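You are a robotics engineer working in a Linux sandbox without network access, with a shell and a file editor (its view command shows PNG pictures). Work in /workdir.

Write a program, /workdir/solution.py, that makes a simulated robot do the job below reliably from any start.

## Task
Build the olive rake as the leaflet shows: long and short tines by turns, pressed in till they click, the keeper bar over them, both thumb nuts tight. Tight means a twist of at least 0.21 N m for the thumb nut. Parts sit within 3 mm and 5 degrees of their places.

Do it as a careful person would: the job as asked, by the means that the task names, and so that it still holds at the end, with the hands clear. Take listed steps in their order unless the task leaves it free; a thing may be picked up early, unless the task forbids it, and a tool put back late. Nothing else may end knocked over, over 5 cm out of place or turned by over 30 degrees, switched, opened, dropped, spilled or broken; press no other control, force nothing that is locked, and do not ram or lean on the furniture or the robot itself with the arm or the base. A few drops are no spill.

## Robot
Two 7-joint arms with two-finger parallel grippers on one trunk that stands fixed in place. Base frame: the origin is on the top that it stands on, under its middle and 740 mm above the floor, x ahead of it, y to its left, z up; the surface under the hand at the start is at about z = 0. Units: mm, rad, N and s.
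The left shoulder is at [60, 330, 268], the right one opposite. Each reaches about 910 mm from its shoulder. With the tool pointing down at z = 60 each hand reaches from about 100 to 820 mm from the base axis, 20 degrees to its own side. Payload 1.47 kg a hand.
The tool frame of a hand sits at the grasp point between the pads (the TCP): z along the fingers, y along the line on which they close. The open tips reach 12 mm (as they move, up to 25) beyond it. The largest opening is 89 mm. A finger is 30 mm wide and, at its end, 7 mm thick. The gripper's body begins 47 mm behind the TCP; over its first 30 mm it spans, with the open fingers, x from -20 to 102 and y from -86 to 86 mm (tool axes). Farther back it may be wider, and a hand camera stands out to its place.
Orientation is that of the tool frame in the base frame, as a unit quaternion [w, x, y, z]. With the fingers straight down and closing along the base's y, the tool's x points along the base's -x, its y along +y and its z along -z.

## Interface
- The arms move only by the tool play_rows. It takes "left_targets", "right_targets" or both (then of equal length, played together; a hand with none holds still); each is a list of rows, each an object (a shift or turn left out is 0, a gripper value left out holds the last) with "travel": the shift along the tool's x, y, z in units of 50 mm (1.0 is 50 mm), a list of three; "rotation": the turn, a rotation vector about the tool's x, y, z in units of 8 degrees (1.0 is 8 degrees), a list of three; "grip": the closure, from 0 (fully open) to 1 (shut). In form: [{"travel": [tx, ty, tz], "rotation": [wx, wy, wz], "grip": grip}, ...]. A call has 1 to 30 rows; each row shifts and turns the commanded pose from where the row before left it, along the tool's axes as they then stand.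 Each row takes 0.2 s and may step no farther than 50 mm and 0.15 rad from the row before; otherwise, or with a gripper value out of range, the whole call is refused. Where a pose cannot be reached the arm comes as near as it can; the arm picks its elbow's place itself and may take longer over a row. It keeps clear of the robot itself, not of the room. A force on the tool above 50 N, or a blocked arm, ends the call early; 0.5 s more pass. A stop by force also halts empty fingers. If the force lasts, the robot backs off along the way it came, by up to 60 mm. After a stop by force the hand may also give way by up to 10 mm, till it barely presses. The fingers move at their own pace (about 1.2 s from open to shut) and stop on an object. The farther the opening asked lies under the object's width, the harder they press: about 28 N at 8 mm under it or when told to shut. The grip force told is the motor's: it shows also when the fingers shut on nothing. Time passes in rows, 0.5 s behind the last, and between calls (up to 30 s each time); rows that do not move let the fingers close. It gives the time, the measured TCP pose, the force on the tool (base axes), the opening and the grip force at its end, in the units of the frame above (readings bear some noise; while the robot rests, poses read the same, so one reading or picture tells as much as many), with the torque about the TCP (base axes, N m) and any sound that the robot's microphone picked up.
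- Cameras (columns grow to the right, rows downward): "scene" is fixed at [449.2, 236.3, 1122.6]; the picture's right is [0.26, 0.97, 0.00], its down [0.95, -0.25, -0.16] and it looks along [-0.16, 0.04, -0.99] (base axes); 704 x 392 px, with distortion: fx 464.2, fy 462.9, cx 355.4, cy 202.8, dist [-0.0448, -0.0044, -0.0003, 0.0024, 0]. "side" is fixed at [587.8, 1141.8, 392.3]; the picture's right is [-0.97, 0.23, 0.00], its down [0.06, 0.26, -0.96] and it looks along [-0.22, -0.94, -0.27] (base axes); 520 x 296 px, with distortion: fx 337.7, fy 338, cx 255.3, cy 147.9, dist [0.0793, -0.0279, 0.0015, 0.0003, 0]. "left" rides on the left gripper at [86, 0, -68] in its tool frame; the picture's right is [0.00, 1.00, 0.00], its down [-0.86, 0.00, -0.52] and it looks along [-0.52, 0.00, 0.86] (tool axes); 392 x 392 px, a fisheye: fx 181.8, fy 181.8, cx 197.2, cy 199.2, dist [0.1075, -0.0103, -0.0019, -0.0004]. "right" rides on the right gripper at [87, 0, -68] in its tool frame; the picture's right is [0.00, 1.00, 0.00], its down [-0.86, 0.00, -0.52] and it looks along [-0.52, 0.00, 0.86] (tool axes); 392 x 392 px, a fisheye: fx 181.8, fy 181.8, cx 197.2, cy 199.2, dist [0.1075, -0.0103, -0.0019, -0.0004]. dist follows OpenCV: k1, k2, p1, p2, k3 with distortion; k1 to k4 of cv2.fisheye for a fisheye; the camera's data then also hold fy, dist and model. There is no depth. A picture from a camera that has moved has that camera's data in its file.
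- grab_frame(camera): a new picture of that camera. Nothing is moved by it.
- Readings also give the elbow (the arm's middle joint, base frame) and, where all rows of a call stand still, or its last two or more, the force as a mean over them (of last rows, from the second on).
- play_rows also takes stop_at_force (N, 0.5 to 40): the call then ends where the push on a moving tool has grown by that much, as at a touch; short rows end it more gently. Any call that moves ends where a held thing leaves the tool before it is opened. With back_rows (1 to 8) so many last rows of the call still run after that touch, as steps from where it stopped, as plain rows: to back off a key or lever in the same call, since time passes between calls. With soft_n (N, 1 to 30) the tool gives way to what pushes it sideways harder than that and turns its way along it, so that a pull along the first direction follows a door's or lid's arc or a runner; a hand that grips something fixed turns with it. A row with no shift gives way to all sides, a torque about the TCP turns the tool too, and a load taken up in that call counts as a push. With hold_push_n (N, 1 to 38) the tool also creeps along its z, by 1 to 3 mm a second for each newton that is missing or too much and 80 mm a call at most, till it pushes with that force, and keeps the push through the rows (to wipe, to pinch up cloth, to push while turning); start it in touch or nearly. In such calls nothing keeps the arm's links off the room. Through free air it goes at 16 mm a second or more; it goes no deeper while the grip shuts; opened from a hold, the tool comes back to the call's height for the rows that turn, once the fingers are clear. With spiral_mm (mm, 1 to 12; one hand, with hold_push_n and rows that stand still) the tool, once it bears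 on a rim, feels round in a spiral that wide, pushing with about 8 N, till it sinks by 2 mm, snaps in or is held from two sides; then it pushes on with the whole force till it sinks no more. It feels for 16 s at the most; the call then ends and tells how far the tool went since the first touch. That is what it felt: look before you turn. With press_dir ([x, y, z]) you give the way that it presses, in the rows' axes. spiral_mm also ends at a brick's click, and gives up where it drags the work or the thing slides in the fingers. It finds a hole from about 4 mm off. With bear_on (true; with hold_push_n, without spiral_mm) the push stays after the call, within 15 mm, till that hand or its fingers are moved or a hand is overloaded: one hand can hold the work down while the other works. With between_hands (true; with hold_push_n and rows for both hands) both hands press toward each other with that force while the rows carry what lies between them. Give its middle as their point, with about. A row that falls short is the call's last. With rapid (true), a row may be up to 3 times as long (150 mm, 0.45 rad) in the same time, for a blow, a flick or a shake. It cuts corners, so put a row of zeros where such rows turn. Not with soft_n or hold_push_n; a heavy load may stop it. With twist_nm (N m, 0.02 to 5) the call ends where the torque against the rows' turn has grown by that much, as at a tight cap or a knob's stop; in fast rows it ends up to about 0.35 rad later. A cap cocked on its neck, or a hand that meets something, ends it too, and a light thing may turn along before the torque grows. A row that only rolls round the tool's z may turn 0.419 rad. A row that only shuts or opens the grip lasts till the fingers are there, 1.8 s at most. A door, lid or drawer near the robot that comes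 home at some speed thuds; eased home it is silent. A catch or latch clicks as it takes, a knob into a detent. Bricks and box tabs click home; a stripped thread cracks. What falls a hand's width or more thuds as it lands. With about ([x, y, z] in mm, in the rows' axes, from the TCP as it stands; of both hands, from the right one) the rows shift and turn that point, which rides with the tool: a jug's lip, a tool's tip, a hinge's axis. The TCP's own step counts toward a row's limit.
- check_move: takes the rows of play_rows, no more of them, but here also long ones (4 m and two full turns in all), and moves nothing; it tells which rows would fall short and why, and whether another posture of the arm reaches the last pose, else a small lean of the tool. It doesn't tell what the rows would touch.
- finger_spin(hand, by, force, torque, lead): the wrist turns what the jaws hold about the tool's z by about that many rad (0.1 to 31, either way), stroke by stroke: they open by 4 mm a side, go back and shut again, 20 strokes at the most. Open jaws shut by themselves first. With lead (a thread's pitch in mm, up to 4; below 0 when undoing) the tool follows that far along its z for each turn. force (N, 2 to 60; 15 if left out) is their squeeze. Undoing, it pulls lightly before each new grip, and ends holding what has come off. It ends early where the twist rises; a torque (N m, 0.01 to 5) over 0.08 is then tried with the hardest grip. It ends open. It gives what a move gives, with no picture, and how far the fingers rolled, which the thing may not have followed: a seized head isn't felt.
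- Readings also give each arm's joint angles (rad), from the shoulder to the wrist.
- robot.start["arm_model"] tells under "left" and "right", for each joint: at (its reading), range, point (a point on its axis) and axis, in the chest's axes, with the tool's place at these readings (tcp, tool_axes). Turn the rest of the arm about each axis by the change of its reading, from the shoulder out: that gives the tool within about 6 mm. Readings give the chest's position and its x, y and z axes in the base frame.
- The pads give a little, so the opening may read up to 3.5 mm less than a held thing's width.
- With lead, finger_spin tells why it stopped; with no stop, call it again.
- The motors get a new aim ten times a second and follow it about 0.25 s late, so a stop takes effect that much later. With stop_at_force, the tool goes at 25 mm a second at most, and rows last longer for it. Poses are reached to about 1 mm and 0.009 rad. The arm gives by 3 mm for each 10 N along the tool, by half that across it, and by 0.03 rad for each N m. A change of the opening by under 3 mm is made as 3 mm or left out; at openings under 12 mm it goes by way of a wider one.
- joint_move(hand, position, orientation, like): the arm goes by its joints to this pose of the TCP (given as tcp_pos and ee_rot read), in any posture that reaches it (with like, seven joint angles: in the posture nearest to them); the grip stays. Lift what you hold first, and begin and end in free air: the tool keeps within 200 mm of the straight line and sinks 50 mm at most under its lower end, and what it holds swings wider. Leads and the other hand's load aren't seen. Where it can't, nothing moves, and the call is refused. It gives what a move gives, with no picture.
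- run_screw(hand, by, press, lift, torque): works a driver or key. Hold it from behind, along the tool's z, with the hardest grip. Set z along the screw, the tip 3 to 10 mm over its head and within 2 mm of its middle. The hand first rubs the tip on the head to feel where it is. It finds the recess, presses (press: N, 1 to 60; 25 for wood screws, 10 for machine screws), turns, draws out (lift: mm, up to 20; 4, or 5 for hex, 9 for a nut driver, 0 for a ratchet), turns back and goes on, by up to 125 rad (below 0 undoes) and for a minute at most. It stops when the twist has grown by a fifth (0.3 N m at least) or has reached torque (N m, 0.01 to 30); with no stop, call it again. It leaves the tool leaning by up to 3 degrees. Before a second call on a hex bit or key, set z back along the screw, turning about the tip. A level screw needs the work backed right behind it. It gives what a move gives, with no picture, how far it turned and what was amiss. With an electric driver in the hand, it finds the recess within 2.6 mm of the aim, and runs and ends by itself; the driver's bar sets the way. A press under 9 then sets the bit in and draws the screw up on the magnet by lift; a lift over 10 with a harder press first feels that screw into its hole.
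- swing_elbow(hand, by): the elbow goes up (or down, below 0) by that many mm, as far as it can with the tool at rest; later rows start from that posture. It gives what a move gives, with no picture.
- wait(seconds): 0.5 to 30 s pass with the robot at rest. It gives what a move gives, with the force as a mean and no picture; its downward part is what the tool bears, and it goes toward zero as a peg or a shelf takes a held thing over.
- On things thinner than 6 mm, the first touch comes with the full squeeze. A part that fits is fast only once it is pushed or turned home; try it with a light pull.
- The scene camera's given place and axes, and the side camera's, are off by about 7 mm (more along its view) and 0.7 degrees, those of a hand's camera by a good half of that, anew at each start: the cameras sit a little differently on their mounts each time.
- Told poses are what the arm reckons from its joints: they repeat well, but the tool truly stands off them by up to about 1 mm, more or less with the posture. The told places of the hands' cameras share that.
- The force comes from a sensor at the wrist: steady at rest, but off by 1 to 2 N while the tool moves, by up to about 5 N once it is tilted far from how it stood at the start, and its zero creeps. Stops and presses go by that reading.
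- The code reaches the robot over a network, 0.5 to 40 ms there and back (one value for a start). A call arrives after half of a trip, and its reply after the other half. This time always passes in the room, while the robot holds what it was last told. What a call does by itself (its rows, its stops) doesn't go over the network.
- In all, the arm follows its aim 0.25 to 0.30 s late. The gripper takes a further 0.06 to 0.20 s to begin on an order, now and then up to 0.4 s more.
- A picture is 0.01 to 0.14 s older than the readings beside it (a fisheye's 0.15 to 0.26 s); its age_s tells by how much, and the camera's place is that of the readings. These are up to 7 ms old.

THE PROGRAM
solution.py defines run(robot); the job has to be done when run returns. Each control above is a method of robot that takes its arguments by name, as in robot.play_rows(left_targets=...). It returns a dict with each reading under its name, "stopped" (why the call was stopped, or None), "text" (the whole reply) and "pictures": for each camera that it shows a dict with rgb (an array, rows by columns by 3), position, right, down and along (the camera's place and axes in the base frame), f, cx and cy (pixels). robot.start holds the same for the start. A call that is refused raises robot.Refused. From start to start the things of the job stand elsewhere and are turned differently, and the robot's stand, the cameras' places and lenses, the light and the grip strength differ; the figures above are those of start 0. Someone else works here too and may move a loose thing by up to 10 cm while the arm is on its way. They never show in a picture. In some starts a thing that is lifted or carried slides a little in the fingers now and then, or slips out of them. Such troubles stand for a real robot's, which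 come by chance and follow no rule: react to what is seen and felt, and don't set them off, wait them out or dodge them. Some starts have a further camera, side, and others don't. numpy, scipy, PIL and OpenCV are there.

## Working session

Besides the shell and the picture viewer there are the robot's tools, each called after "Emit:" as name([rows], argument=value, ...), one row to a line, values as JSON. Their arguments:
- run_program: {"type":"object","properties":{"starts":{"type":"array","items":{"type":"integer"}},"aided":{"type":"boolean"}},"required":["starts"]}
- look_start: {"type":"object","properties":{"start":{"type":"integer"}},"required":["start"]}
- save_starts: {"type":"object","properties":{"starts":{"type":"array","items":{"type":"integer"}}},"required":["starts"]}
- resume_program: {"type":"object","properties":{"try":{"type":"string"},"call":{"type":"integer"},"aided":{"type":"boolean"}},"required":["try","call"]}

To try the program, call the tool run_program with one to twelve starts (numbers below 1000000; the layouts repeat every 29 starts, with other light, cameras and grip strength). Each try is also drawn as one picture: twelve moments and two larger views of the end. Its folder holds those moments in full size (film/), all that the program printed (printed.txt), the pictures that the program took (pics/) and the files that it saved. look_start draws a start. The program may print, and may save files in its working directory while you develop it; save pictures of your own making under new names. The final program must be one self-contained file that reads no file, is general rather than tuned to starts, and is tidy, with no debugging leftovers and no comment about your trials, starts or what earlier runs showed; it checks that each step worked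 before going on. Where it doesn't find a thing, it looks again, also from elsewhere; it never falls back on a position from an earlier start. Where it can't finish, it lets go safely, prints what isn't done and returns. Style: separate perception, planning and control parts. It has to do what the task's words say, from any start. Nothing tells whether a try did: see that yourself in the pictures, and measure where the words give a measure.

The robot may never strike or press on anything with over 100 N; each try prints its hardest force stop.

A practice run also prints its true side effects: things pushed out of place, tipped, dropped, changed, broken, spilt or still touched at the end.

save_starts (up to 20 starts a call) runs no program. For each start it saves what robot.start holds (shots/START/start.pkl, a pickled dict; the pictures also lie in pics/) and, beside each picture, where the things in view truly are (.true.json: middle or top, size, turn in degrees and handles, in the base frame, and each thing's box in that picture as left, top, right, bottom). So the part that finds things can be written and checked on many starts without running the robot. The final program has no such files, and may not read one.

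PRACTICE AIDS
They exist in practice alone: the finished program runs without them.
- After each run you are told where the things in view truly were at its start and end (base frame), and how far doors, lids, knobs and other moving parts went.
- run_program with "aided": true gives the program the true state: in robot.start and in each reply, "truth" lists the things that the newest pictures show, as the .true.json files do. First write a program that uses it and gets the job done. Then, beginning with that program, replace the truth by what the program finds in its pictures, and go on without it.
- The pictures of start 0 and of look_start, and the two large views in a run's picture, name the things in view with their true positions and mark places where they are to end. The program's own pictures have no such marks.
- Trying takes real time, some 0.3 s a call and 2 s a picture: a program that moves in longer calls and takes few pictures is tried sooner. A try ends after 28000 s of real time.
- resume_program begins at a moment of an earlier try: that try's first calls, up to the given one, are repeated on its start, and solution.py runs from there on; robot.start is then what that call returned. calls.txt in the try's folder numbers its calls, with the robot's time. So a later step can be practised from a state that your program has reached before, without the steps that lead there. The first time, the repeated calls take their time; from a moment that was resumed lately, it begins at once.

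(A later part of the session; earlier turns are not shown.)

```bash
cd /workdir && cat src/h_arm.py src/j_bench.py
```

```text
# ======================================================================================
# Control
# ======================================================================================

class Trouble(Exception):
    """A step did not work."""


class Lost(Trouble):
    """The hand no longer holds its part."""


def grip_row(width):
    return {"grip": float(np.clip(1 - width / 88.9, 0.0, 1.0))}


class Arm:
    """One arm's moves and readings. `aim` follows the pose that the robot was last told."""

    def __init__(self, robot, hand, readings):
        self.robot, self.hand, self.readings = robot, hand, readings
        chest = Pose(np.array(readings["chest position"]), np.array(readings["chest axes"]).T)
        self.kinematics = Kinematics(readings["arm_model"][hand], chest)
        self.aim = self.pose
        self.mount = np.zeros(6)
        self.load = None        # points of the held part, in tool axes
        self.load_up = None     # the way, in tool axes, that is to point up when it is put down
        self.heard = ""
        self.stowed = False

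    def reading(self, name):
        return np.array(self.readings[f"{self.hand}_{name}"], float)

    @property
    def pose(self):
        return Pose(self.reading("tcp_pos"), Rotation.from_quat(np.roll(self.reading("ee_rot"), -1)).as_matrix())

    @property
    def width(self):
        return float(self.reading("width"))

    @property
    def roll(self):
        return -self.kinematics.sense * self.reading("joint angles")[6]

    @property
    def twisted(self):
        """Whether the upper arm has turned over, so that the elbow can't be kept on top."""
        return abs(self.reading("joint angles")[2]) > np.pi / 2

    def assume(self, joints):
        goal = self.kinematics.pose_at(joints)
        orientation = np.roll(Rotation.from_matrix(goal.R).as_quat(), 1)
        self.readings.update(self.robot.joint_move(hand=self.hand, position=goal.p.tolist(),
                                                   orientation=orientation.tolist(), like=joints.tolist()))
        self.aim, self.stowed = self.pose, joints is STOWED

    def rows(self, poses):
        return [{"travel": (a.to_local(b.p) / 50.0).tolist(),
                 "rotation": (turn_vector(a.R.T @ b.R) / np.radians(8.0)).tolist()}
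                for a, b in zip([self.aim] + poses, poses)]

    def play(self, rows, **options):
        """Plays the rows and tells whether they ran to their end."""
        reply = self.robot.play_rows(**{self.hand + "_targets": rows}, **options)
        self.readings.update(reply)
        self.heard += "".join(line for line in reply["text"].splitlines() if "heard" in line)
        if reply["stopped"]:
            self.aim = self.pose
        if self.load is not None and (self.width < 2.5 or "left the" in (reply["stopped"] or "")):
            self.open(self.width + 14.0)
            raise Lost("it slipped out of the fingers")
        return not reply["stopped"]

    def follow(self, poses, **options):
        for first in range(0, len(poses), 30):
            part = poses[first:first + 30]
            rows = self.rows(part)
            self.aim = part[-1]
            if not self.play(rows, **options):
                return False
        return True

    def go(self, poses, wary=False):
        """Follows the poses through free air and makes sure of getting there."""
        if not self.follow(poses, **({"stop_at_force": 12.0} if wary else {})):
            raise Trouble(f"the {self.hand} arm met something on its way")
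        distance, angle = self.pose.gap(poses[-1])
        if (distance > 2.0 or angle > 0.015) and norm(self.reading("wrist_force")) < 10.0:
            self.aim = self.pose
            self.follow(straight_line(self.aim, poses[-1]))
            distance, angle = self.pose.gap(poses[-1])
        if distance > 6.0 or angle > 0.05:
            self.aim = self.pose
            raise Trouble(f"the {self.hand} arm fell short of its aim")

    def go_far(self, poses, wary):
        """Like go, and raises the elbow wherever it strays from the posture that the plans reckon with."""
        while True:
            if self.kinematics.elbow_drift(self.reading("joint angles"), [self.aim])[0] > 0.6 * ELBOW_DRIFT:
                self.readings.update(self.robot.swing_elbow(hand=self.hand, by=200.0))
            if not poses:
                return
            strays = self.kinematics.elbow_drift(self.reading("joint angles"), poses) > ELBOW_DRIFT
            count = max(np.argmax(strays), 4) if strays.any() else len(poses)
            self.go(poses[:count], wary)
            poses = poses[count:]

    def move(self, pose, step=45.0):
        self.go(straight_line(self.aim, pose, step))

    def creep(self, pose):
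        self.go(straight_line(self.aim, pose, FEELING_STEP), wary=True)

    def shift(self, by, step=45.0, **options):
        return self.follow(straight_line(self.aim, self.aim.shifted(by), step), **options)

    def centre(self, local, point, within=0.5):
        """Shifts the hand till its point `local` is measured at `point`."""
        for _ in range(2):
            error = point - self.pose.to_base(local)
            if norm(error) > within:
                self.shift(error)

    def feel_down(self, depth, force, step=FEELING_STEP):
        """Lowers the hand by `depth` at most and tells whether it touched."""
        return not self.shift(-UP * depth, step, stop_at_force=force)

    def feel_in(self, tip, mouth, depth, taps, step=4.0):
        """Lowers the held part's point `tip` into an opening, trying round about if it meets the rim."""
        sideways = self.aim.R[:, 1]
        for offset in tap_offsets(taps) @ [np.cross(sideways, UP), sideways]:
            self.centre(tip, mouth + offset + UP * 10.0)
            self.feel_down(10.0 + depth + 5.0, 4.0, step)
            sunk = mouth[2] - self.pose.to_base(tip)[2]
            if sunk > 5.5:
                return
            self.shift(UP * (10.0 + sunk), 8.0)
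        raise Trouble("it does not go into its place")

    def spiral_in(self, tip, mouth, depth):
        """Like feel_in, for a part that is held so firmly that it can be rubbed over the rim."""
        def sunk():
            return mouth[2] - self.pose.to_base(tip)[2]

        for offset in [np.zeros(3)] + [3.0 * heading(angle) for angle in np.arange(3) * 2 * np.pi / 3]:
            self.centre(tip, mouth + offset + UP * 10.0)
            self.feel_down(10.0 + depth + 5.0, 4.0, 2.5)
            if sunk() < 5.5:
                self.play([{"travel": [0.0, 0.0, 0.0]}] * 5, hold_push_n=8.0, spiral_mm=5.0)
                self.aim = self.pose
            if sunk() > 5.5:
                return
            self.shift(UP * (10.0 + sunk()), 8.0)
        raise Trouble("it does not go into its place")

    def push_till_click(self, limit):
        """Pushes down harder and harder, then eases off. Tells whether a click was heard."""
        for push in [5.0] + [2.0] * int(limit / 3.3):
            if "snap" in self.heard or self.reading("wrist_force")[2] > limit:
                break
            self.shift(-UP * push, 2.5)
        self.follow(straight_line(self.aim, self.pose, 5.0))
        return "snap" in self.heard

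    def roll_rows(self, angle, count, sink=0.0):
        """Rows that turn the hand clockwise about its own z and let it sink along it."""
        self.aim = Pose(self.aim.to_base([0.0, 0.0, sink]), self.aim.R @ turn(UP * angle))
        return [{"travel": [0.0, 0.0, sink / count / 50.0],
                 "rotation": [0.0, 0.0, angle / count / np.radians(8.0)]}] * count

    def allows(self, poses):
        """Whether the robot finds the whole path in reach and clear of itself."""
        stride = int(np.ceil(len(poses) / 30))
        rows = self.rows(poses[::-stride][::-1])
        try:
            return "every row is in reach" in self.robot.check_move(**{self.hand + "_targets": rows})["text"]
        except self.robot.Refused:
            return False

    def open(self, width):
        self.load = None
        if abs(self.width - width) > 2.0:
            self.play([grip_row(width)])

    def shut(self):
        self.play([grip_row(0.0)])
        return self.width

    def hold(self, points, up):
        """Notes that the fingers have a thing with this outline and this upper side (base frame)."""
        self.load, self.load_up = self.pose.to_local(points), up @ self.pose.R

    def look(self):
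        self.play([{"travel": [0.0, 0.0, 0.0]}])
        return self.view(self.robot.grab_frame(camera=self.hand)["pictures"][self.hand])

    def view(self, picture):
        view = View(picture, self.mount)
        for part in hand_parts(self.width)[:4]:
            view.hide(self.pose.to_base(part * vec(1.1, 1.1, 1.0)))
        view.usable[int(view.centre[1] + 0.72 * view.focal[1]):] = 0
        return view

    def body(self):
        """The arm as it stands, as obstacles."""
        links, radii = self.kinematics.links(self.reading("joint angles")[None])
        parts = {f"link {i}": Rod(p, p, r) for i, (p, r) in enumerate(zip(links[0], radii))}
        half = np.vstack(hand_parts(self.width))[:, 1].max()
        parts["gripper"] = Box(self.pose, (-60, 40), (-half, half), (-150, 25))
        parts["camera"] = Box(self.pose, (0, 105), (-22, 22), (-150, -47))
        return parts


class Bench:
    """Both arms and what is known of the table: getting about, looking, picking, putting down."""

    def __init__(self, robot):
        self.robot = robot
        readings = dict(robot.start)
        self.arms = [Arm(robot, hand, readings) for hand in HANDS]
        self.fixed = robot_body({arm.hand: arm.kinematics.shoulder for arm in self.arms})
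        self.loose_bar, self.loose_nuts = None, []
        self.head, self.racks = None, {}
        self.leaflet_fronts = np.full(len(LEAFLET_STRIPS), 60.0)
        self.nuts_lie_upright = True
        self.failed_holds = []
        self.worker = self.helper = self.busy = None

    # ---- what stands where -------------------------------------------------------------

    def note_tine(self, foot, kind):
        self.fixed[f"tine {foot}"] = Rod(foot, foot + UP * (kind.length - 4), 4.5)

    def forget_tine(self, foot):
        self.fixed.pop(f"tine {foot}", None)

    def vacant_slots(self):
        return [foot for feet in self.racks.values() for foot in feet if f"tine {foot}" not in self.fixed]

    def things(self):
        things = dict(self.fixed)
        for number, place in enumerate(self.loose_nuts):
            things[f"loose nut {number}"] = Rod(place, place + UP * 2.0, NUT_RADIUS + 2.0)
        if self.loose_bar is not None:
            things["loose bar"] = Box(self.loose_bar, *BAR_EXTENT)
        return things

    def on_table(self, point):
        u, n, _ = self.head.to_local(point)
        return abs(u) < 650 and -390 < n < 450

    def on_free_table(self, point, margin):
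        gap = min(thing.distance(at_height(point, 8.0)) for thing in self.fixed.values())
        return self.on_table(point) and gap > margin

    def note_leaflet(self, view):
        self.leaflet_fronts = np.maximum(self.leaflet_fronts, find_leaflet_front(view, self.head))
        self.fixed.update(leaflet_room(self.head, self.leaflet_fronts))

    def note_loose_things(self, view, around, half_x, half_y):
        """Renews what is known of the bar and the nuts in the part of the table that the view shows."""
        def covered(place):
            return view.shows(place) and np.all(abs(around.to_local(place)[:2]) < (half_x, half_y))

        nuts = [place for place, length, breadth in find_spots(view, around, half_x, half_y)
                if 24.0 < length < 56.0 and breadth > 17.0 and self.on_free_table(place, 5.0)]
        self.loose_nuts = [place for place in self.loose_nuts if not covered(place)] + nuts
        if "set bar" not in self.fixed:
            bar, score = find_bar(view, around, half_x, half_y)
            if score > 0.3 and self.on_free_table(bar.p, 5.0):
                self.loose_bar = bar
            elif self.loose_bar is not None and covered(self.loose_bar.p):
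                self.loose_bar = None

    # ---- getting about -----------------------------------------------------------------

    def other(self, arm):
        return self.arms[1 - self.arms.index(arm)]

    def mover(self, arm, width=None, loaded=True):
        shape = hand_parts(arm.width if width is None else width)
        if loaded and arm.load is not None:
            shape.append(arm.load)
        idle_arm = self.other(arm).body() if self.other(arm) is not self.busy else {}
        return Mover(arm.kinematics, arm.hand, np.vstack(shape), {**self.things(), **idle_arm})

    def take_route(self, arm, routes, onward=()):
        for route in itertools.islice(routes, 4):
            if arm.allows(route + list(onward)):
                for close, poses in self.mover(arm).paced(arm.aim, route):
                    arm.go_far(poses, close)
                return True
        return False

    def travel(self, arm, goal, then=None, height=TRANSIT_Z):
        """Takes the hand to the goal, if it can get there and straight on to `then`."""
        return self.take_route(arm, self.mover(arm).routes(arm.aim, arm.roll, goal, height),
                               [] if then is None else straight_line(goal, then))

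    def reach(self, arm, goals, height=TRANSIT_Z, room=10.0):
        """Takes the hand to the first of the goals that it can get to and that has so much room."""
        mover = self.mover(arm)
        roomy = (goal for first in range(0, len(goals), 40)
                 for goal, gap in zip(goals[first:], mover.clearance(goals[first:first + 40])) if gap > room)
        return any(self.travel(arm, goal, height=height) for goal in itertools.islice(roomy, 8))

    def carry(self, goals):
        """Takes the held part to one of the goals by the head, low if it can, and gives that goal."""
        arm, mover = self.worker, self.mover(self.worker)
        for goal in goals:
            if self.take_route(arm, mover.low_routes(arm.aim, arm.roll, goal, self.head)):
                return goal
        for goal in goals:
            if self.travel(arm, goal, height=TRANSIT_Z + 15.0):
                return goal
        raise Trouble("there is no way to carry it to the head")

    def park(self, arm):
        """Puts the arm out of the other's way, and out of the scene camera's."""
        if arm.stowed:
            return
        kinematics = arm.kinematics
        if arm is self.helper:
            goals = [kinematics.pose_at(STANDBY)]
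        else:
            places = [at_height(kinematics.shoulder + 320 * heading(angle), z) for z in (400.0, 340.0)
                      for angle in np.radians((45, 65)) * np.sign(kinematics.shoulder[1])]
            goals = [kinematics.join(place, np.zeros(3), roll) for place in places for roll in (0.0, 1.2, -1.2)]
        if arm.pose.gap(goals[0])[0] > 20.0 and not self.reach(arm, goals, 400.0):
            raise Trouble(f"the {arm.hand} arm can't get out of the way")
        if arm is self.helper:
            arm.assume(STOWED)

    def use(self, arm):
        """Makes this the arm at work, with the other one parked."""
        if self.busy is not arm:
            self.busy = self.other(arm)
            self.park(self.busy)
            self.busy = arm
        if arm.stowed or (arm.twisted and self.reach(arm, [arm.kinematics.pose_at(STANDBY)], 400.0)):
            arm.assume(STANDBY)

    def draw_back(self, arm):
        """Takes the hand straight out of close quarters."""
        way = -arm.aim.R[:, 2] if arm.load is None else UP
        poses = [arm.aim.shifted(way * by) for by in np.arange(0.0, 201.0, 20.0)]
        gaps = np.minimum(self.mover(arm).clearance(poses), 14.0)
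        gaps[0] -= 100.0 * (fingertip_height(arm.aim, arm.width) < 15.0)
        if np.argmax(gaps) > 0:
            arm.follow(straight_line(arm.aim, poses[np.argmax(gaps)], 15.0))

    # ---- looking -----------------------------------------------------------------------

    def masked(self, view, owner=None):
        """The view without the known things that could be taken for a loose part."""
        for name, thing in self.fixed.items():
            if name.startswith(("mast", "set", "tine", "leaflet")):
                for points in thing.outline():
                    view.hide(points)
        for arm in self.arms:
            if arm is not owner:
                for part in hand_parts(arm.width):
                    view.hide(arm.pose.to_base(part))
        return view

    def look_from_afar(self):
        return View(self.robot.grab_frame(camera="scene")["pictures"]["scene"])

    def look_at(self, target, distance, side=None, yaws=None, slant=0.25, unlike=()):
        """A picture of the target from that far, from above or from about `side`; or None.

        It is taken from another place than the pictures that it has to be unlike.
        """
        arm = self.worker
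        self.use(arm)
        if yaws is None:
            yaws = bearing(target - arm.kinematics.shoulder) + np.radians(np.arange(-140, 141, 20))
        screens = [thing for thing in self.fixed.values() if thing.distance(target) > 0.0]
        goals = []
        for cost, pose in viewing_poses(target, distance, yaws, slant):
            sight = pose.to_base(CAMERA) - target
            off = 0.0 if side is None else norm(sight / distance - side / norm(side))
            line = target + np.outer(np.linspace(0.0, 1.0, 30), sight)
            if (off < 0.4 and all(norm(view.position - line[-1]) > 0.35 * distance for view in unlike)
                    and all(thing.distance(line).min() > 0.0 for thing in screens)):
                way, angle = arm.pose.gap(pose)
                goals.append((cost + 2000 * off + way + 100 * angle, pose))
        goals.sort(key=lambda goal: goal[0])
        if not self.reach(arm, [pose for _, pose in goals], room=24.0):
            return None
        view = arm.look()
        self.note_leaflet(view)
        return self.masked(view, arm)

    def look_closely(self, place, distances):
        """A picture of the place from the first of these distances that can be had, or None."""
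        return next(filter(None, (self.look_at(place, distance) for distance in distances)), None)

    def look_around(self, place, distance, spread):
        """Pictures of the place from above and from three sides, or from as many as can be had."""
        views, angles = [], self.head.yaw + np.radians([-90, 30, 150, -30, -150, 90])
        for side in [None] + [UP + spread * heading(angle) for angle in angles]:
            if len(views) < 4:
                views += filter(None, [self.look_at(place, distance, side, unlike=views)])
        return views

    def table_views(self, near=None):
        """Pictures of the table from ever new places, each with the frame and extent it covers."""
        places = [self.head.to_base([u, n, 0]) for u, n in [
            (-170, -170), (170, -170), (380, -130), (-380, -130), (0, -100), (250, 80), (-250, 80),
            (330, -280), (-330, -280), (0, 100), (520, 0), (-520, 0)]]
        if near is None:
            places.insert(0, None)
        else:
            places = [at_height(near, 0.0), None] + sorted(places, key=lambda place: norm(place - near))
        for place in places:
            if place is None:
                self.use(self.worker)
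                self.park(self.worker)
                sight = self.masked(self.look_from_afar()), self.head, 650, 390
            else:
                sight = self.look_at(place, 400), Pose(place, self.head.R), 300, 300
            if sight[0] is not None:
                self.note_loose_things(*sight)
                yield sight

    def search(self, near, lengths, distance, spread, fit):
        """The first frame that fit(views, place) gives for a spot of such length, or None."""
        tried = []
        for sight in self.table_views(near):
            spots = [place for place, length, breadth in find_spots(*sight)
                     if lengths[0] < length < lengths[1] and breadth > 5.0 and self.on_table(place)]
            for place in sorted(spots, key=lambda place: norm(place - sight[1].p))[:3]:
                if any(norm(place - other) < 30.0 for other in tried):
                    continue
                tried.append(place)
                views = self.look_around(place + UP * 10.0, distance, spread)
                frame = fit(views, place) if len(views) > 1 else None
                if frame is not None:
                    self.note_loose_things(views[0], Pose(place, self.head.R), 200, 200)
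                    return frame
        return None

    # ---- picking and putting down ------------------------------------------------------

    def failures_like(self, hold):
        return sum(np.all(np.less(hold.gap(failed), (20.0, 0.3))) for failed in self.failed_holds)

    def approach(self, options, width, part, least_gap=3.0):
        """Takes a hand round the part to just behind the best hold, of those given as (cost, arm, pose)."""
        ranked = []
        for arm in self.arms:
            own = [(cost, pose) for cost, owner, pose in options if owner is arm]
            if own:
                mover = self.mover(arm, width)
                gaps = np.minimum(*(mover.clearance([backed_off(pose, by) for _, pose in own])
                                    for by in (0.0, HOVER)))
                ranked += [(cost - 1.5 * min(gap, 22.0) + 60 * self.failures_like(pose), arm, pose)
                           for (cost, pose), gap in zip(own, gaps) if gap > least_gap]
        ranked.sort(key=lambda option: option[0])
        self.fixed["part"] = part
        try:
            for arm in dict.fromkeys(arm for _, arm, _ in ranked):
                self.use(arm)
                arm.open(width)
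                for hold in [pose for _, owner, pose in ranked if owner is arm][:25]:
                    self.failed_holds.append(hold)      # till pick shows otherwise
                    if self.travel(arm, backed_off(hold, HOVER), hold):
                        return arm, hold
                    self.failed_holds.pop()
        finally:
            del self.fixed["part"]
        raise Trouble("no hand can get at it")

    def pick(self, arm, hold, part, outline, up, widths, beyond=0.0, lift=HOVER):
        """Takes the thing whose frame is `part`, lifts it, and gives that frame in tool axes."""
        opening, near = arm.width, backed_off(hold, 18.0)
        arm.creep(near)
        arm.centre(np.zeros(3), near.p)
        arm.shift(backed_off(hold, -beyond).p - near.p, FEELING_STEP, stop_at_force=5.0)
        if arm.pose.gap(hold)[0] > 3.5 + beyond or not widths[0] < arm.shut() < widths[1]:
            arm.open(opening)
            arm.creep(backed_off(hold, HOVER))
            raise Trouble("it did not come between the fingers")
        self.failed_holds.clear()
        held = part.within(arm.pose)
        held.p[1] -= held.to_base(outline.mean(0))[1]
        arm.hold(arm.pose.carrying(held).to_base(outline), up)
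        arm.shift(UP * 8.0, 4.0)
        arm.shift(backed_off(hold, lift).p - hold.p, 12.0)
        return held

    def open_places(self, near):
        """Other places on the table, first those where the worker can take a thing most easily."""
        worker, things = self.worker, self.things()
        places = self.head.to_base(box_points((-460, 460), (-265, -105), (0, 0), 41.0)[::2])
        places = places[(places[:, 0] > 100.0) & (norm(places - near) > 40.0)]
        room = np.min([thing.distance(places + UP * 10.0) for thing in things.values()], 0)
        holds = [Pose(place + UP * 35.0, pointing_down(self.head.yaw + yaw))
                 for place in places for yaw in np.arange(4) * np.pi / 2]
        gaps = Mover(worker.kinematics, worker.hand, np.vstack(hand_parts(NUT_OPENING)), things).clearance(holds)
        radii = norm(places - at_height(worker.kinematics.shoulder, 0.0))
        costs = (norm(places - near) + 10 * np.maximum(abs(radii - 400.0), 110.0)
                 - 20 * np.minimum(room, 65.0) - 30 * np.clip(gaps, 0.0, 40.0).reshape(-1, 4).mean(1))
        return places[np.argsort(costs)]

    def set_aside(self, arm):
        """Puts the held thing down on the open table, as upright as can be, and gives the place."""
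        middle, tilt = arm.load.mean(0), righting_tilt(arm.load_up)[0]
        places = self.open_places(at_height(arm.pose.to_base(middle), 0.0))
        for chosen, share, yaws in itertools.product((places[:12], places[12:]), (1.0, 0.75, 0.0),
                                                     [(0, 180), (-90, 90, -45, 45, -135, 135)]):
            rests = [Pose.placing(middle, place, pointing_down(self.head.yaw + yaw, share * tilt))
                     for place in chosen for yaw in np.radians(yaws)]
            rests = [rest.raised(-rest.to_base(arm.load)[:, 2].min()) for rest in rests]
            gaps = self.mover(arm).clearance([rest.raised(15.0) for rest in rests])
            for rest in itertools.islice(itertools.compress(rests, gaps > 20.0), 6):
                if any(self.travel(arm, rest.raised(HOVER), rest.raised(2.0), z) for z in (90.0, TRANSIT_Z)):
                    self.put_down(arm)
                    return at_height(rest.to_base(middle), 0.0)
        raise Trouble("there is no room to put it down")

    def put_down(self, arm):
        """Lowers the held thing till it bears on something, and lets go of it."""
        arm.feel_down(arm.pose.to_base(arm.load)[:, 2].min() + 6.0, 3.0)
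        arm.open(arm.width + 14.0)
        arm.follow(straight_line(arm.aim, backed_off(arm.aim, HOVER).raised(15.0), 25.0))

    def free_hand(self):
        """After a mishap: gets the hand clear and empty. Gives the place where its load went."""
        arm = self.busy
        if arm is None:
            return None
        try:
            self.draw_back(arm)
            if arm.load is not None:
                return self.set_aside(arm)
        except Trouble:
            if arm.load is not None:
                with contextlib.suppress(Lost):
                    self.put_down(arm)
        return at_height(arm.pose.p, 0.0)
```

```bash
cd /workdir && cat src/k_survey.py src/l_tines.py src/m_bar.py
```

```text
class Step:
    """A step of the job. attempt() does it or raises Trouble, and may then be called again."""
    name, attempts = "", 8

    def __init__(self, bench):
        self.bench = bench
        self.near = None        # about where its part was left

    def attempt(self):
        raise NotImplementedError

    def carry_out(self):
        for _ in range(self.attempts):
            try:
                self.attempt()
                return True
            except (Trouble, self.bench.robot.Refused) as trouble:
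                print(f"{self.name}: {trouble}")
                self.near = self.bench.free_hand()
        return False


class Survey(Step):
    """Finds the head, the racks and the leaflet, and learns how the worker's camera sits."""
    name, attempts = "finding the head and the racks", 2

    def attempt(self):
        bench = self.bench
        self.locate_head()
        self.calibrate(bench.worker)
        bench.fixed.update(surroundings(bench.head))
        racks = dict(self.find_rack(side) for side in (-1, 1))
        if len(racks) < 2:
            raise Trouble("the racks can't be told apart")
        bench.racks = racks
        del bench.fixed["racks"]
        for kind, feet in racks.items():
            (u0, n, _), (u1, _, _) = bench.head.to_local([feet[0], feet[-1]])
            bench.fixed[f"{kind.name} rack"] = Box(bench.head, (min(u0, u1) - 30, max(u0, u1) + 30),
                                                   (n - 22, n + 22), (0, RACK_Z))
            for foot in feet:
                bench.note_tine(foot, kind)

    def overviews(self):
        """Sets of pictures of the whole table, from new places each time."""
        bench, pictures = self.bench, self.bench.robot.start["pictures"]
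        if bench.head is None:
            yield [arm.view(pictures[arm.hand]) for arm in bench.arms] + [View(pictures["scene"])]
        for roll in (1.5, 0.0, -1.5):
            arms = [arm for arm in bench.arms if not arm.stowed]
            for arm in arms:
                side = np.sign(arm.kinematics.shoulder[1])
                bench.reach(arm, [arm.kinematics.join(at_height(arm.pose.p, 420.0), np.zeros(3), side * roll)])
            yield [arm.look() for arm in arms] + [bench.look_from_afar()]

    def locate_head(self):
        bench = self.bench
        head = next(filter(None, map(find_head, self.overviews())), None)
        if head is None:
            raise Trouble("the rake head is not to be seen")
        bench.head = head
        bench.worker, bench.helper = sorted(bench.arms, key=lambda arm: head.to_local(arm.kinematics.shoulder)[1])
        bench.fixed.update({**surroundings(head), **leaflet_room(head, bench.leaflet_fronts)})
        bench.fixed["racks"] = Box(head, (-450, 450), (-40, 20), (0, 170))

    def calibrate(self, arm):
        """Looks at the sockets from several sides, to learn the head's place and the camera's."""
        bench, sightings = self.bench, []
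        bench.use(arm)
        arm.open(TINE_OPENING)
        for turned, u, z in [(90, 0, 390), (180, -150, 285), (90, -110, 285), (90, 110, 285), (0, 150, 285),
                             (0, 0, 370), (45, 60, 300), (135, -60, 300), (90, 60, 320), (90, -60, 320)]:
            R = pointing_down(bench.head.yaw + np.radians(turned))
            if not bench.reach(arm, [Pose.placing(CAMERA, bench.head.to_base([u, 0, z]), R)]):
                continue
            view = arm.look()
            if not sightings:
                bench.head = find_head([view]) or bench.head
            found = find_sockets(view, bench.head, 4.0 if sightings else 16.0)
            if len(found) >= (5 if sightings else 10):
                sightings.append((view.picture, found))
                bench.head, arm.mount, misfit = fit_head_and_mount(sightings, bench.head)
                if len(sightings) > 2:
                    bench.note_leaflet(arm.view(view.picture))
                if len(sightings) >= 6 and misfit < 0.8:
                    return
        raise Trouble("the head's sockets can't be measured")

    def find_rack(self, side):
        """Looks at a rack from behind, so that the bare table is the tines' background."""
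        head = self.bench.head
        for distance, off in [(260, 0.0), (300, 0.5), (300, -0.5), (380, 0.0)]:
            yaws = head.yaw + np.pi / 2 + off + vec(0.0, 0.3, -0.3, 0.6, -0.6)
            view = self.bench.look_at(head.to_base([side * 315, -10, 60]), distance, yaws=yaws, slant=0.35)
            rack = view and find_rack(view, head, side)
            if rack:
                return rack
        raise Trouble("a rack of tines is not to be seen")


class SetTine(Step):
    """Takes one tine from its rack and presses it into its socket. The farthest socket comes first."""

    def __init__(self, bench, kind, number):
        super().__init__(bench)
        self.kind, self.number = kind, number
        self.name = f"{kind.name} tine {number + 1}"
        self.seat = None        # the place of its foot in its socket
        self.slot = None        # the same in the rack where it last stood
        self.stands = []        # the places at which it may stand now
        self.clicked = False

    def attempt(self):
        bench, kind = self.bench, self.kind
        if self.seat is None:
            self.slot = bench.racks[kind][self.number]
            sockets = sorted(kind.sockets, reverse=bench.head.to_local(self.slot)[0] < 0)
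            self.seat = bench.head.to_base([sockets[self.number], 0.0, SOCKET_Z - SHANK])
            self.stands = [self.slot]
        if not self.clicked:
            if not self.stands:
                self.stand_up(self.take_fallen())
            self.set_from(self.stands[0])
        bench.note_tine(self.seat, kind)

    # ---- the usual way -----------------------------------------------------------------

    def set_from(self, foot):
        arm = self.bench.worker
        held = self.grasp(foot)
        arm.heard = ""
        try:
            if foot is not self.seat:
                self.slot = foot
                arm.shift(UP * (SHANK + 15.0), 8.0)
                self.carry(held)
                self.insert(held)
            self.press_home()
        except Lost:
            self.stands = [hole for hole in (foot, self.seat) if norm((arm.pose.p - hole)[:2]) < 50.0]
            raise
        finally:
            self.clicked = "snap" in arm.heard

    def grasp(self, foot):
        """Grips the tine that stands in a hole by its tip, and gives its frame in tool axes."""
        bench, arm, kind = self.bench, self.bench.worker, self.kind
        toward_head = bench.head.yaw + (np.pi if bench.head.to_local(foot)[0] > 0 else 0.0)
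        hold = Pose(foot + UP * kind.grip, pointing_down(toward_head))
        bench.use(arm)
        arm.open(TINE_OPENING)
        if not bench.travel(arm, Pose(foot + UP * (LONG.length + 38.0), hold.R), hold):
            raise Trouble("there is no way to it")
        blocked = arm.feel_down(arm.aim.p[2] - hold.p[2], 6.0)
        self.stands.pop(0)
        bench.forget_tine(foot)
        if not blocked:
            arm.centre(UP * kind.grip, foot, 0.8)
        if blocked or not 3.0 < arm.shut() < 10.0:
            arm.open(TINE_OPENING)
            raise Trouble("it does not stand in its hole")
        held = Pose(arm.pose.to_local(foot) * vec(1, 0, 1), turn([np.pi, 0.0, 0.0]))
        arm.hold(arm.pose.carrying(held).to_base(kind.outline), hold.R[:, 0])
        return held

    def carry(self, held):
        """Brings the tine over its socket, after a look at how it hangs."""
        bench, arm, kind = self.bench, self.bench.worker, self.kind
        foot = at_height(self.seat, max(SOCKET_Z + 24.0, TINE_TOP + 37.0 - kind.grip))
        over = Pose.placing(held.p, foot, arm.aim.R)
        bench.carry([over.shifted(-45.0 * bench.head.R[:, 1])])
        seen, fit = fit_held_tine(arm.look(), arm.pose, held, kind)
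        if fit > 0.6 and seen.gap(held)[0] > 9.0:
            self.stand_up(seen)
            raise Trouble("it swung in the fingers")
        arm.move(over, 22.0)
        arm.shift(UP * (SOCKET_Z + 24.0 - foot[2]), 22.0)

    def insert(self, held):
        bench, arm = self.bench, self.bench.worker
        try:
            arm.feel_in(held.p, self.seat + UP * SHANK, SHANK, taps=7)
        except Lost:
            raise
        except Trouble:
            bench.draw_back(arm)
            seen, fit = fit_held_tine(arm.look(), arm.pose, held, self.kind)
            self.stand_up(seen if fit > 0.6 else held)
            raise

    def press_home(self):
        arm = self.bench.worker
        self.stands = [self.seat]
        clicked = arm.push_till_click(30.0)
        arm.open(TINE_OPENING)
        clear = Pose(at_height(self.seat, TINE_TOP + 42.0), arm.aim.R)
        arm.move(clear, 30.0)
        if not clicked:
            clicked = self.press_on_top()
            arm.move(clear, 30.0)
        if not clicked:
            raise Trouble("it does not click")

    def press_on_top(self):
        """Presses the tine home with the shut fingertips, which can push harder than they can hold."""
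        arm = self.bench.worker
        arm.shut()
        top = self.seat[2] + self.kind.length + tip_reach(0.0)
        return arm.feel_down(arm.aim.p[2] - top + 5.0, 4.0) and arm.push_till_click(44.0)

    # ---- a tine that has fallen --------------------------------------------------------

    def find_fallen(self):
        tine = self.bench.search(self.near, (48.0, np.inf), 300.0, 0.55,
                                 lambda views, place: fit_fallen_tine(views, place, self.kind))
        if tine is None:
            self.stands = [self.slot, self.seat]
            raise Trouble("it is not to be seen")
        return tine

    def ways_to_stand(self, held):
        """The holes and poses, the roomiest first, in which the worker could stand a tine held so."""
        bench = self.bench
        ways = standing_poses(held, bench.vacant_slots() + [self.seat])
        mover = bench.mover(bench.worker, TINE_OPENING, loaded=False)
        gaps = np.min([mover.clearance([backed_off(pose, back).raised(up) for _, pose in ways])
                       for back, up in [(0.0, 0.0), (0.0, 40.0), (HOVER, 0.0)]], 0)
        costs = [np.dot(bench.worker.pose.gap(pose), (0.02, 10.0)) + 25 * (foot is self.seat) - min(gap, 20.0)
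                 for (foot, pose), gap in zip(ways, gaps)]
        return [ways[i] for i in np.argsort(costs) if gaps[i] > 6.0]

    def take_fallen(self):
        """Takes the tine so that it can be stood up, after moving it into the open if need be."""
        bench, kind = self.bench, self.kind
        near_tip = kind.length - 20.0
        for _ in range(3):
            tine, best, others = self.find_fallen(), [], []
            for slant, end in itertools.product((10, 20, 33, 50, 70, 90), (0.0, np.pi)):
                holds = tine_holds(tine, near_tip, slant, end)
                if holds and self.ways_to_stand(tine_in_tool(near_tip, slant, end)):
                    best += [(cost + 5 * (slant < 20), bench.worker, pose) for cost, pose in holds]
            for grip in itertools.product(np.linspace(48.0, near_tip, 4), (-25, 0, 25, 50), (0.0, np.pi)):
                others += [(50 + cost + 30 * (arm is bench.helper), arm, pose)
                           for cost, pose in tine_holds(tine, *grip) for arm in bench.arms]
            rod = Rod(tine.p, tine.to_base(UP * kind.length), 4.5)
            arm, hold = bench.approach(best + others, TINE_OPENING, rod, least_gap=0.5)
            across = np.cross(np.cross(tine.R[:, 2], -hold.R[:, 2] + 0.01 * hold.R[:, 0]), tine.R[:, 2])
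            held = bench.pick(arm, hold, tine, kind.outline, across, (3.0, 15.0), beyond=2.0)
            if any(hold is pose for _, _, pose in best):
                return squared(held)
            self.near = bench.set_aside(arm)
        raise Trouble("it can't be taken by its tip")

    def stand_up(self, held):
        """Stands the held tine in a vacant hole, from where it can be taken the usual way."""
        bench, arm = self.bench, self.bench.worker
        for foot, pose in self.ways_to_stand(held)[:10]:
            if bench.travel(arm, pose.raised(SHANK + 22.0), pose):
                arm.feel_in(held.p, foot + UP * SHANK, SHANK, taps=35)
                self.stands = [foot]
                arm.open(TINE_OPENING)
                bench.note_tine(foot, self.kind)
                arm.move(backed_off(arm.aim, HOVER), 15.0)
                return
        raise Trouble("there is no way to stand it up")


class SetBar(Step):
    """Takes the keeper bar by one end and lowers it over the tines and the studs."""
    name = "keeper bar"

    def __init__(self, bench):
        super().__init__(bench)
        self.left_on_rake = False

    def attempt(self):
        bench, arm = self.bench, self.bench.worker
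        bench.fixed["tines"] = Box(bench.head, (-114, 114), (-4.5, 4.5), (SOCKET_Z, TINE_TOP))
        if not (self.left_on_rake and self.press_down()):
            held = self.take()
            try:
                down = self.lower(held)
            except Lost:
                self.left_on_rake = abs(bench.head.to_local(arm.pose.p)[1]) < 40.0
                raise
            self.left_on_rake = True
            if not (down or self.press_down()):
                raise Trouble("it does not go down")
        bench.fixed["set bar"] = Box(bench.head.raised(BAR_SEAT), *BAR_EXTENT)

    def find(self):
        bench = self.bench
        for _ in bench.table_views(self.near):
            rough = bench.loose_bar
            close = rough and bench.look_closely(rough.p, (330, 400))
            if close:
                bench.note_loose_things(close, rough, 300, 200)
                bar, fit = fit_bar(close, find_bar(close, rough, 40, 40)[0], [15, 8, 0, 0, 0, 0.05])
                bench.loose_bar = None
                if fit > 0.45:
                    return bar
        raise Trouble("it is not to be seen")

    def take(self):
        """Takes the bar by one end, after moving it into the open if need be."""
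        bench = self.bench
        for _ in range(4):
            bar = self.find()
            ends = [(cost, bench.worker, pose) for cost, pose in bar_holds(bar, [150.0], (-15, -22, -28))]
            others = [(40 + cost + 15 * (arm is bench.helper), arm, pose) for arm in bench.arms for cost, pose
                      in bar_holds(bar, [0.0, 50.0, -50.0, 100.0, -100.0, 145.0, -145.0], (0, -14, 14, -27, 30))]
            arm, hold = bench.approach(ends + others, BAR_OPENING, Box(bar, *BAR_EXTENT))
            seen, fit = fit_bar(arm.look(), bar, [12, 8, 0, 0, 0, 0.04])
            self.near = bar.p
            if fit < 0.45:
                continue
            outline = box_points(*BAR_EXTENT, 34.0)
            held = bench.pick(arm, seen.carrying(hold.within(bar)), seen, outline, UP, (27.0, 36.0))
            if any(hold is pose for _, _, pose in ends):
                return held
            self.near = bench.set_aside(arm)
        raise Trouble("it can't be taken by an end")

    def lower(self, held):
        """Threads the bar on and lets go of it. Tells whether it was felt to reach its seat."""
        bench, arm, head = self.bench, self.bench.worker, self.bench.head
        tips = at_height(head.p, TINE_TOP)
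        bench.carry([Pose.level(tips + UP * 35.0, head.yaw + end).carrier(held) for end in (0.0, np.pi)])
        arm.feel_down(25.0, 4.0, 5.0)
        arm.feel_in(held.p, tips, TINE_TOP - BAR_SEAT, taps=13, step=5.0)

        def still_to_go():
            return arm.pose.to_base(held.p)[2] - BAR_SEAT
        for _ in range(3):
            if still_to_go() > 3.0:
                arm.feel_down(still_to_go() + 5.0, 6.0, 5.0)
        down = abs(still_to_go()) <= 3.0
        arm.open(BAR_WIDTH + 14.0)
        outward = head.R[:, 0] * np.sign(head.to_local(arm.aim.p)[0])
        arm.shift(10.0 * outward + UP * 30.0, 15.0)
        arm.move(Pose(at_height(arm.aim.p, TRANSIT_Z), arm.aim.R))
        return down

    def press_down(self):
        """Presses on the bar's ends by turns, and tells whether both are felt at the seat's height."""
        bench, arm, seated = self.bench, self.bench.worker, 0
        self.left_on_rake = False
        bench.use(arm)
        arm.shut()
        for side in (1, -1) * 4:
            place = bench.head.to_base([side * (BAR_LENGTH / 2 + 6.0), 0.0, TRANSIT_Z])
            above = Pose(place, pointing_down(bench.head.yaw + (side < 0) * np.pi))
            if not bench.travel(arm, above):
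                raise Trouble("there is no way to its end")
            arm.feel_down(TRANSIT_Z - tip_reach(0.0) - BAR_SEAT - 4.0, 5.0)
            proud = fingertip_height(arm.pose, 0.0) - BAR_SEAT - BAR_HEIGHT
            arm.move(above)
            seated = seated + 1 if abs(proud) < 4.0 else 0
            if seated == 2 or proud <= -4.0:
                break
        self.left_on_rake = proud > -4.0
        return seated == 2
```

```bash
cd /workdir && cat src/n_nuts.py src/r_run.py src/z_dev.py x_real.py; cat t13.py t28.py
```

```text
class SetNut(Step):
    """Sets a thumb nut on a stud and turns it tight, in quarter turns that clear the tines."""
    STROKE, HEIGHT, AIM = np.pi / 2, 175.0, 1.55 * NUT_TIGHT

    def __init__(self, bench, number):
        super().__init__(bench)
        self.name, self.u = f"thumb nut {number + 1}", STUDS[number]
        self.top = None         # the frame of the stud's top, with x away from the tines
        self.left_on_stud = False
        self.strokes = 0

    def attempt(self):
        head = self.bench.head
        self.top = Pose.level(head.to_base([self.u, 0, STUD_TOP]), head.yaw + (self.u < 0) * np.pi)
        try:
            if self.left_on_stud:
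                self.come_back()
            else:
                self.start(self.take())
        except Trouble:
            self.bench.nuts_lie_upright = False
            raise
        try:
            self.tighten()
        finally:
            self.leave()
        middle = at_height(self.top.p, BAR_SEAT + BAR_HEIGHT + 2.0)
        self.bench.fixed[f"set {self.name}"] = Rod(middle, middle + UP, NUT_RADIUS + 2.0)

    def find_upright(self):
        bench = self.bench
        for _ in bench.table_views(self.near):
            for place in sorted(bench.loose_nuts, key=lambda place: norm(place - self.top.p))[:3]:
                view = bench.look_closely(place, (220, 290, 380))
                face = view and fit_nut(view, Pose.level(at_height(place, NUT_HEIGHT), 0.0), 30.0)
                if face is not None:
                    bench.note_loose_things(view, Pose.level(place, 0.0), 150, 150)
                    return Pose.level(at_height(face, 0.0), 0.0)
                bench.loose_nuts = [other for other in bench.loose_nuts if other is not place]
        return None

    def find_fallen(self):
        def fit(views, place):
            leaning = not self.bench.on_free_table(place, NUT_RADIUS + 5.0)
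            return fit_fallen_nut(views, place, np.arange(0, 181, 30 if leaning else 90))
        return self.bench.search(self.near, (20.0, 60.0), 200.0, 0.8, fit)

    def take(self):
        """Takes a nut from straight above, after moving it into the open or turning it if need be."""
        bench = self.bench
        for _ in range(6):
            nut = self.find_upright() if bench.nuts_lie_upright else self.find_fallen()
            if nut is None:
                raise Trouble("it is not to be seen")
            self.near, axis = nut.p, nut.R[:, 2]
            bench.loose_nuts = [other for other in bench.loose_nuts if norm(other - nut.p) > 25.0]
            options = [(cost + 120 * (arm is bench.helper), arm, pose) for arm in bench.arms
                       for cost, pose in nut_holds(nut, arm.kinematics.shoulder, self.top)]
            arm, hold = bench.approach(options, NUT_OPENING, Rod(nut.p, nut.p + axis * 6.0, NUT_RADIUS))
            shift = np.zeros(3)
            if abs(axis[2]) > 0.99:
                face = Pose.level(at_height(nut.p, nut.to_base(NUT_OUTLINE)[:, 2].max()), 0.0)
                seen = fit_nut(arm.look(), face, 12.0)
                if seen is None:
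                    continue
                shift = seen - face.p
            hold, nut = hold.shifted(shift), nut.shifted(shift)
            square = min(axis[2], -hold.R[2, 2]) > 0.999 and norm((hold.p - nut.p)[:2]) < 2.0
            seen_well = bench.nuts_lie_upright or bench.on_free_table(nut.p, 35.0)
            if arm is bench.worker and square and seen_well:
                return bench.pick(arm, hold, nut, NUT_OUTLINE, axis, (25.0, 34.0), lift=15.0)
            bench.pick(arm, hold, nut, NUT_OUTLINE, axis, (12.0, 34.0))
            self.near = bench.set_aside(arm)
        raise Trouble("it can't be taken from above")

    def start(self, held):
        """Sets the held nut on the stud's plain end."""
        bench, arm = self.bench, self.bench.worker
        try:
            bench.carry([Pose.placing(held.p, self.top.p + UP * 25.0, pointing_down(self.top.yaw))])
            face = fit_nut(arm.look(), arm.pose.carrying(held).raised(NUT_HEIGHT), 10.0)
            bottom = held.p if face is None else arm.pose.to_local(face - UP * NUT_HEIGHT)
            arm.spiral_in(bottom, self.top.p, NUT_LEAD_IN)
            self.left_on_stud, self.strokes = True, 0
            arm.play(arm.roll_rows(self.STROKE / 2, 4, 1.0))
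        except Lost:
            self.left_on_stud = norm(at_height(arm.pose.p - self.top.p, 0.0)) < 15.0
            raise

    def come_back(self):
        """Brings the open fingers round a nut that was left on the stud."""
        bench, arm = self.bench, self.bench.worker
        bench.use(arm)
        arm.open(NUT_OPENING)
        above = Pose(at_height(self.top.p, self.HEIGHT + 40.0), pointing_down(self.top.yaw))
        if not bench.travel(arm, above):
            raise Trouble("there is no way to its stud")
        if arm.feel_down(40.0, 5.0):
            self.left_on_stud = False
            raise Trouble("something lies beside its stud")

    def regrip(self):
        """Opens, turns back, and shuts on the nut again. Gives the twist read with the fingers free."""
        arm = self.bench.worker
        goal = Pose(at_height(self.top.p, self.HEIGHT), pointing_down(self.top.yaw + self.STROKE / 2))
        arm.load = None
        arm.play([grip_row(39.0)] + arm.roll_rows(-wrap(goal.yaw - arm.aim.yaw), 4))
        if norm(arm.pose.p - arm.aim.p) > 1.5:
            arm.aim = Pose(arm.pose.p, arm.aim.R)
        idle, rows = arm.reading("moment")[2], arm.rows([goal])
        arm.aim = goal
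        arm.play(rows + [grip_row(0.0)])
        if not 25.0 < arm.width < 34.0:
            self.left_on_stud = False
            raise Trouble("it is not on its stud")
        return idle

    def stroke(self, rows):
        """Turns the nut on in so many rows, and bit by bit once it resists. Gives the hardest twist."""
        arm, idle, twist = self.bench.worker, self.regrip(), 0.0
        self.strokes += 1
        if rows:
            arm.play(arm.roll_rows(self.STROKE, rows, 0.4), twist_nm=0.12)
            twist = arm.reading("moment")[2] - idle
        while twist < self.AIM and wrap(arm.aim.yaw - self.top.yaw) > 0.02 - self.STROKE / 2:
            arm.play(arm.roll_rows(0.08, 1))
            twist = max(twist, arm.reading("moment")[2] - idle)
        return twist

    def tighten(self):
        """Turns the nut down till two strokes in a row have met more than the twist asked for."""
        free_strokes = (STUD_TOP - NUT_LEAD_IN - BAR_SEAT - BAR_HEIGHT) / NUT_LEAD * 4
        twists = [0.0, 0.0]
        while min(twists[-2:]) < 1.2 * NUT_TIGHT:
            if self.strokes > 2 * free_strokes:
                raise Trouble("it does not get tight")
            rows = 0 if twists[-1] > 0.1 else 5 if self.strokes < 0.75 * free_strokes else 12
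            twists.append(self.stroke(rows))
        if self.strokes < 0.6 * free_strokes:
            raise Trouble("it binds before it is down on the bar")

    def leave(self):
        arm = self.bench.worker
        arm.open(NUT_OPENING)
        arm.move(Pose(arm.aim.p, pointing_down(self.top.yaw)))
        arm.move(Pose(at_height(arm.aim.p, TRANSIT_Z), arm.aim.R))


def run(robot):
    bench = Bench(robot)
    stages = [[Survey(bench)],
              [SetTine(bench, LONG, number) for number in range(len(LONG.sockets))],
              [SetTine(bench, SHORT, number) for number in range(len(SHORT.sockets))],
              [SetBar(bench)],
              [SetNut(bench, number) for number in range(len(STUDS))]]
    for stage in stages:
        # A step that fails gets a second turn after the others, when there is more room.
        for step in 2 * stage:
            if step in stage and step.carry_out():
                stage.remove(step)
        if stage:
            break
    if bench.busy is not None:
        with contextlib.suppress(Trouble, robot.Refused):
            bench.park(bench.busy)
    undone = [step.name for stage in stages for step in stage]
    print("Not done: " + ", ".join(undone) if undone else "The rake is built.")
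# ---- development wrapper (not part of the program)
DROPS = {}          # part -> (chance on a first lift, chance on later lifts, latest time)
EXPERIMENT = None
#OPTIONS
_run = run
def run(robot):
    import pickle, traceback, time, sys, builtins
    log = []; notes = []; jobs = []; plan = {}
    rng = np.random.default_rng(int(abs(robot.start["pictures"]["scene"]["position"][0]) * 1000) + 1)
    def callers():
        f = sys._getframe(2); names = []; step = None
        while f is not None and len(names) < 16:
            names.append(f.f_code.co_name)
            if isinstance(f.f_locals.get('self'), Step): step = f.f_locals['self']
            f = f.f_back
        return names, step
    def slip(kw):
        "opens the fingers in mid-carry, to practise the recovery"
        hand = [h for h in HANDS if h + '_targets' in kw][0]; arm = jobs[0].arms[HANDS.index(hand)]
        rows = kw[hand + '_targets']
        if arm.load is None or plan.get('at') is None: return None
        k = int(max(0, plan['at']) / 0.2); plan['at'] -= 0.2 * len(rows) + 0.5
        if k >= len(rows) or len(kw) > 1 or any('grip' in r for r in rows): return None
        plan['at'] = None; k = min(k, 27)
        rows = [dict(r) for r in rows[:k + 3]]; rows[k].update(grip_row(arm.width + 9))
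        robot.play_rows(**{hand + '_targets': rows})
        r = robot.play_rows(**{hand + '_targets': [grip_row(0.0)]})
        r['stopped'] = 'injected: the held thing left the tool'
        return r
    class W:
        start = robot.start
        Refused = robot.Refused
        def __getattr__(s, k):
            def call(**kw):
                r = (slip(kw) if k == 'play_rows' else None) or getattr(robot, k)(**kw)
                e = {a: b for a, b in r.items() if a not in ('pictures', 'text') and (a != 'truth' or k == 'grab_frame')}
                e['call'] = k; e['kw'] = {a: (len(b) if a.endswith('targets') else b) for a, b in kw.items()}
                if k in ('check_move', 'swing_elbow') or r.get('stopped') or 'heard' in r.get('text', '') or 'spiral_mm' in kw: e['text'] = r['text']
                if k == 'grab_frame': e['pictures'] = r['pictures']
                e['stack'], step = callers(); e['step'] = step and step.name
                log.append(e)
                st = r.get('stopped') or ''
                if st and 'changed' not in st and 'torque grew' not in st and 'left the' not in st: say('  STOP', st[:90])
                return r
            return call
    G = globals(); said = []
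    def say(*a):
        text = ' '.join(map(str, a)); notes.append((len(log), 'print', text))
        if text not in said[-1:] and len(said) < 40: builtins.print(len(log), text)
        said.append(text)
    G['print'] = say
    def watch(name):
        f = G[name]
        def g(*a, **k):
            r = f(*a, **k)
            plain = (r.p, r.R) if isinstance(r, Pose) else (r[0].p, r[0].R, r[1]) if isinstance(r, tuple) and isinstance(r[0], Pose) else r
            notes.append((len(log), name, plain, [v.usable for v in a[0]] if isinstance(a[0], list) else None, a[1] if isinstance(a[0], list) else None)); return r
        G[name] = g
        return f
    kept = {n: watch(n) for n in ('fit_held_tine', 'fit_bar', 'fit_nut', 'fit_fallen_tine', 'fit_fallen_nut')}
    init, hold, lifted = Bench.__init__, Arm.hold, set()
    def keep(self, rb): jobs.append(self); init(self, rb)
    def hold_and_plan(self, *a):
        hold(self, *a); step = callers()[1]; plan['at'] = None
        for part, (first, later, latest) in DROPS.items():
            if step and part in step.name:
                if rng.random() < (later if step.name in lifted else first): plan['at'] = rng.uniform(0.3, latest)
                lifted.add(step.name)
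    Bench.__init__ = keep; Arm.hold = hold_and_plan
    t = time.time()
    try: (EXPERIMENT or _run)(W())
    except Exception: builtins.print(traceback.format_exc()[-900:])
    Bench.__init__ = init; Arm.hold = hold; G.update(kept); del G['print']
    j = jobs[0]
    pickle.dump(dict(log=log, notes=notes, start=robot.start, head=None if j.head is None else (j.head.p, j.head.yaw), mount={a.hand: a.mount for a in j.arms}, fronts=j.leaflet_fronts), open('log.pkl', 'wb'))
    builtins.print('real %.0f s, cpu %.0f s' % (time.time() - t, time.process_time()))
DROPS = {'tine': (0.2, 0.2, 7.5), 'bar': (0.3, 0.2, 7.5), 'nut': (0.7, 0.25, 7.5)}
# offline: low routes for tines, and holds + low routes for bar and nuts on all layouts
from t2 import *
from m3 import truth
from core import *
def setpose(arm,P,q=None):
    r=arm.readings;r[arm.hand+'_tcp_pos']=P.p;r[arm.hand+'_ee_rot']=np.roll(Rotation.from_matrix(P.R).as_quat(),1)
    r[arm.hand+'_joint angles']=arm.kinematics.solve([P])[0][0] if q is None else q;arm.aim=P
def bench(s):
    j=job(s);del j.fixed['racks'];j.busy=j.worker
    setpose(j.helper,j.helper.kinematics.pose_at(STOWED),STOWED)
    for kind,u0,side in((LONG,235,-1),(SHORT,242,1)):
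        us=side*(u0+34*np.arange(len(kind.sockets)))
        j.fixed[kind.name+" rack"]=Box(j.head,(us.min()-30,us.max()+30),(-32,12),(0,30))
        j.racks[kind]=[j.head.to_base([u,-10,12]) for u in us]
        for f in j.racks[kind]: j.note_tine(f,kind)
    return j
if __name__=='__main__':
  for s in (0,1,2,4):
    j=bench(s);arm=j.worker;out=[];arm.readings[arm.hand+'_width']=6.3
    for kind in (LONG,SHORT):
        for n,foot in enumerate(j.racks[kind]):
            u=j.head.to_local(foot)[0];so=sorted(kind.sockets,reverse=u<0)[n];j.forget_tine(foot)
            R=pointing_down(j.head.yaw+(np.pi if u>0 else 0));held=Pose(UP*kind.grip,turn([np.pi,0,0]))
            setpose(arm,Pose(foot+UP*(kind.grip+33),R));arm.load=held.to_base(kind.outline)
            goal=Pose.placing(held.p,j.head.to_base([so,-45,max(142,290-kind.grip)]),R)
            t=time.time();r=next(j.mover(arm).low_routes(arm.aim,arm.roll,goal,j.head),None)
            out.append((len(r) if r else None,round(time.time()-t,1)));j.note_tine(j.head.to_base([so,0,100]),kind)
    print(s,out)
from t13 import *
import sys
def full(s,stage):
    j=bench(s)
    j.fixed.update(leaflet_room(j.head,np.array([430,400,150,150,150,150,150,150,430,430.])))
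    for kind in (LONG,SHORT):
        for f in j.racks[kind]: j.forget_tine(f)
        for u in kind.sockets: j.note_tine(j.head.to_base([u,0,100]),kind)
    return j
def can(j,holds,width,least):
    out=''
    for arm,c in((j.worker,'w'),(j.helper,'h')):
        j.busy=arm;o=j.other(arm)
        if arm is j.helper: setpose(o,o.kinematics.join(at_height(o.kinematics.shoulder+320*heading(np.radians(45)*np.sign(o.kinematics.shoulder[1])),400),np.zeros(3),0))
        else: setpose(o,o.kinematics.pose_at(STOWED),STOWED)
        own=holds(arm)
        if not own: continue
        m=j.mover(arm,width)
        g=np.minimum(*(m.clearance([backed_off(p,by) for _,p in own]) for by in(0,HOVER)))
        if (g>least).any(): return c
    return '#'
if __name__=='__main__':
  rng=np.random.default_rng(0)
  for s in map(int,sys.argv[2:]):
    j=full(s,0);print(s,j.head.to_local(j.worker.kinematics.shoulder).round());top=Pose.level(j.head.to_base([152,0,160]),j.head.yaw)
    for n in (120,65,30,-48,-62,-110,-160,-210,-260,-310,-360):
        row=''
        for u in range(-400,441,40):
            p=j.head.to_base([u,n,0])
            z=12 if abs(u)<140 and abs(n)<40 else 0
            if min(t.distance(p+UP*(z+14)) for k,t in j.fixed.items() if 'neck' not in k)<13.9 or min(j.fixed[h+' flange'].distance(p+UP*5) for h in HANDS)<14: row+=' ';continue
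            ax=UP if sys.argv[1]=='up' else heading(rng.uniform(0,7))
            nut=frame_along(ax,p+UP*(z+(10.5 if ax is UP else 15)),10.5)
            row+=can(j,lambda arm:nut_holds(nut,arm.kinematics.shoulder,top),NUT_OPENING,3.0)
        print('%5d'%n,row,flush=True)
```

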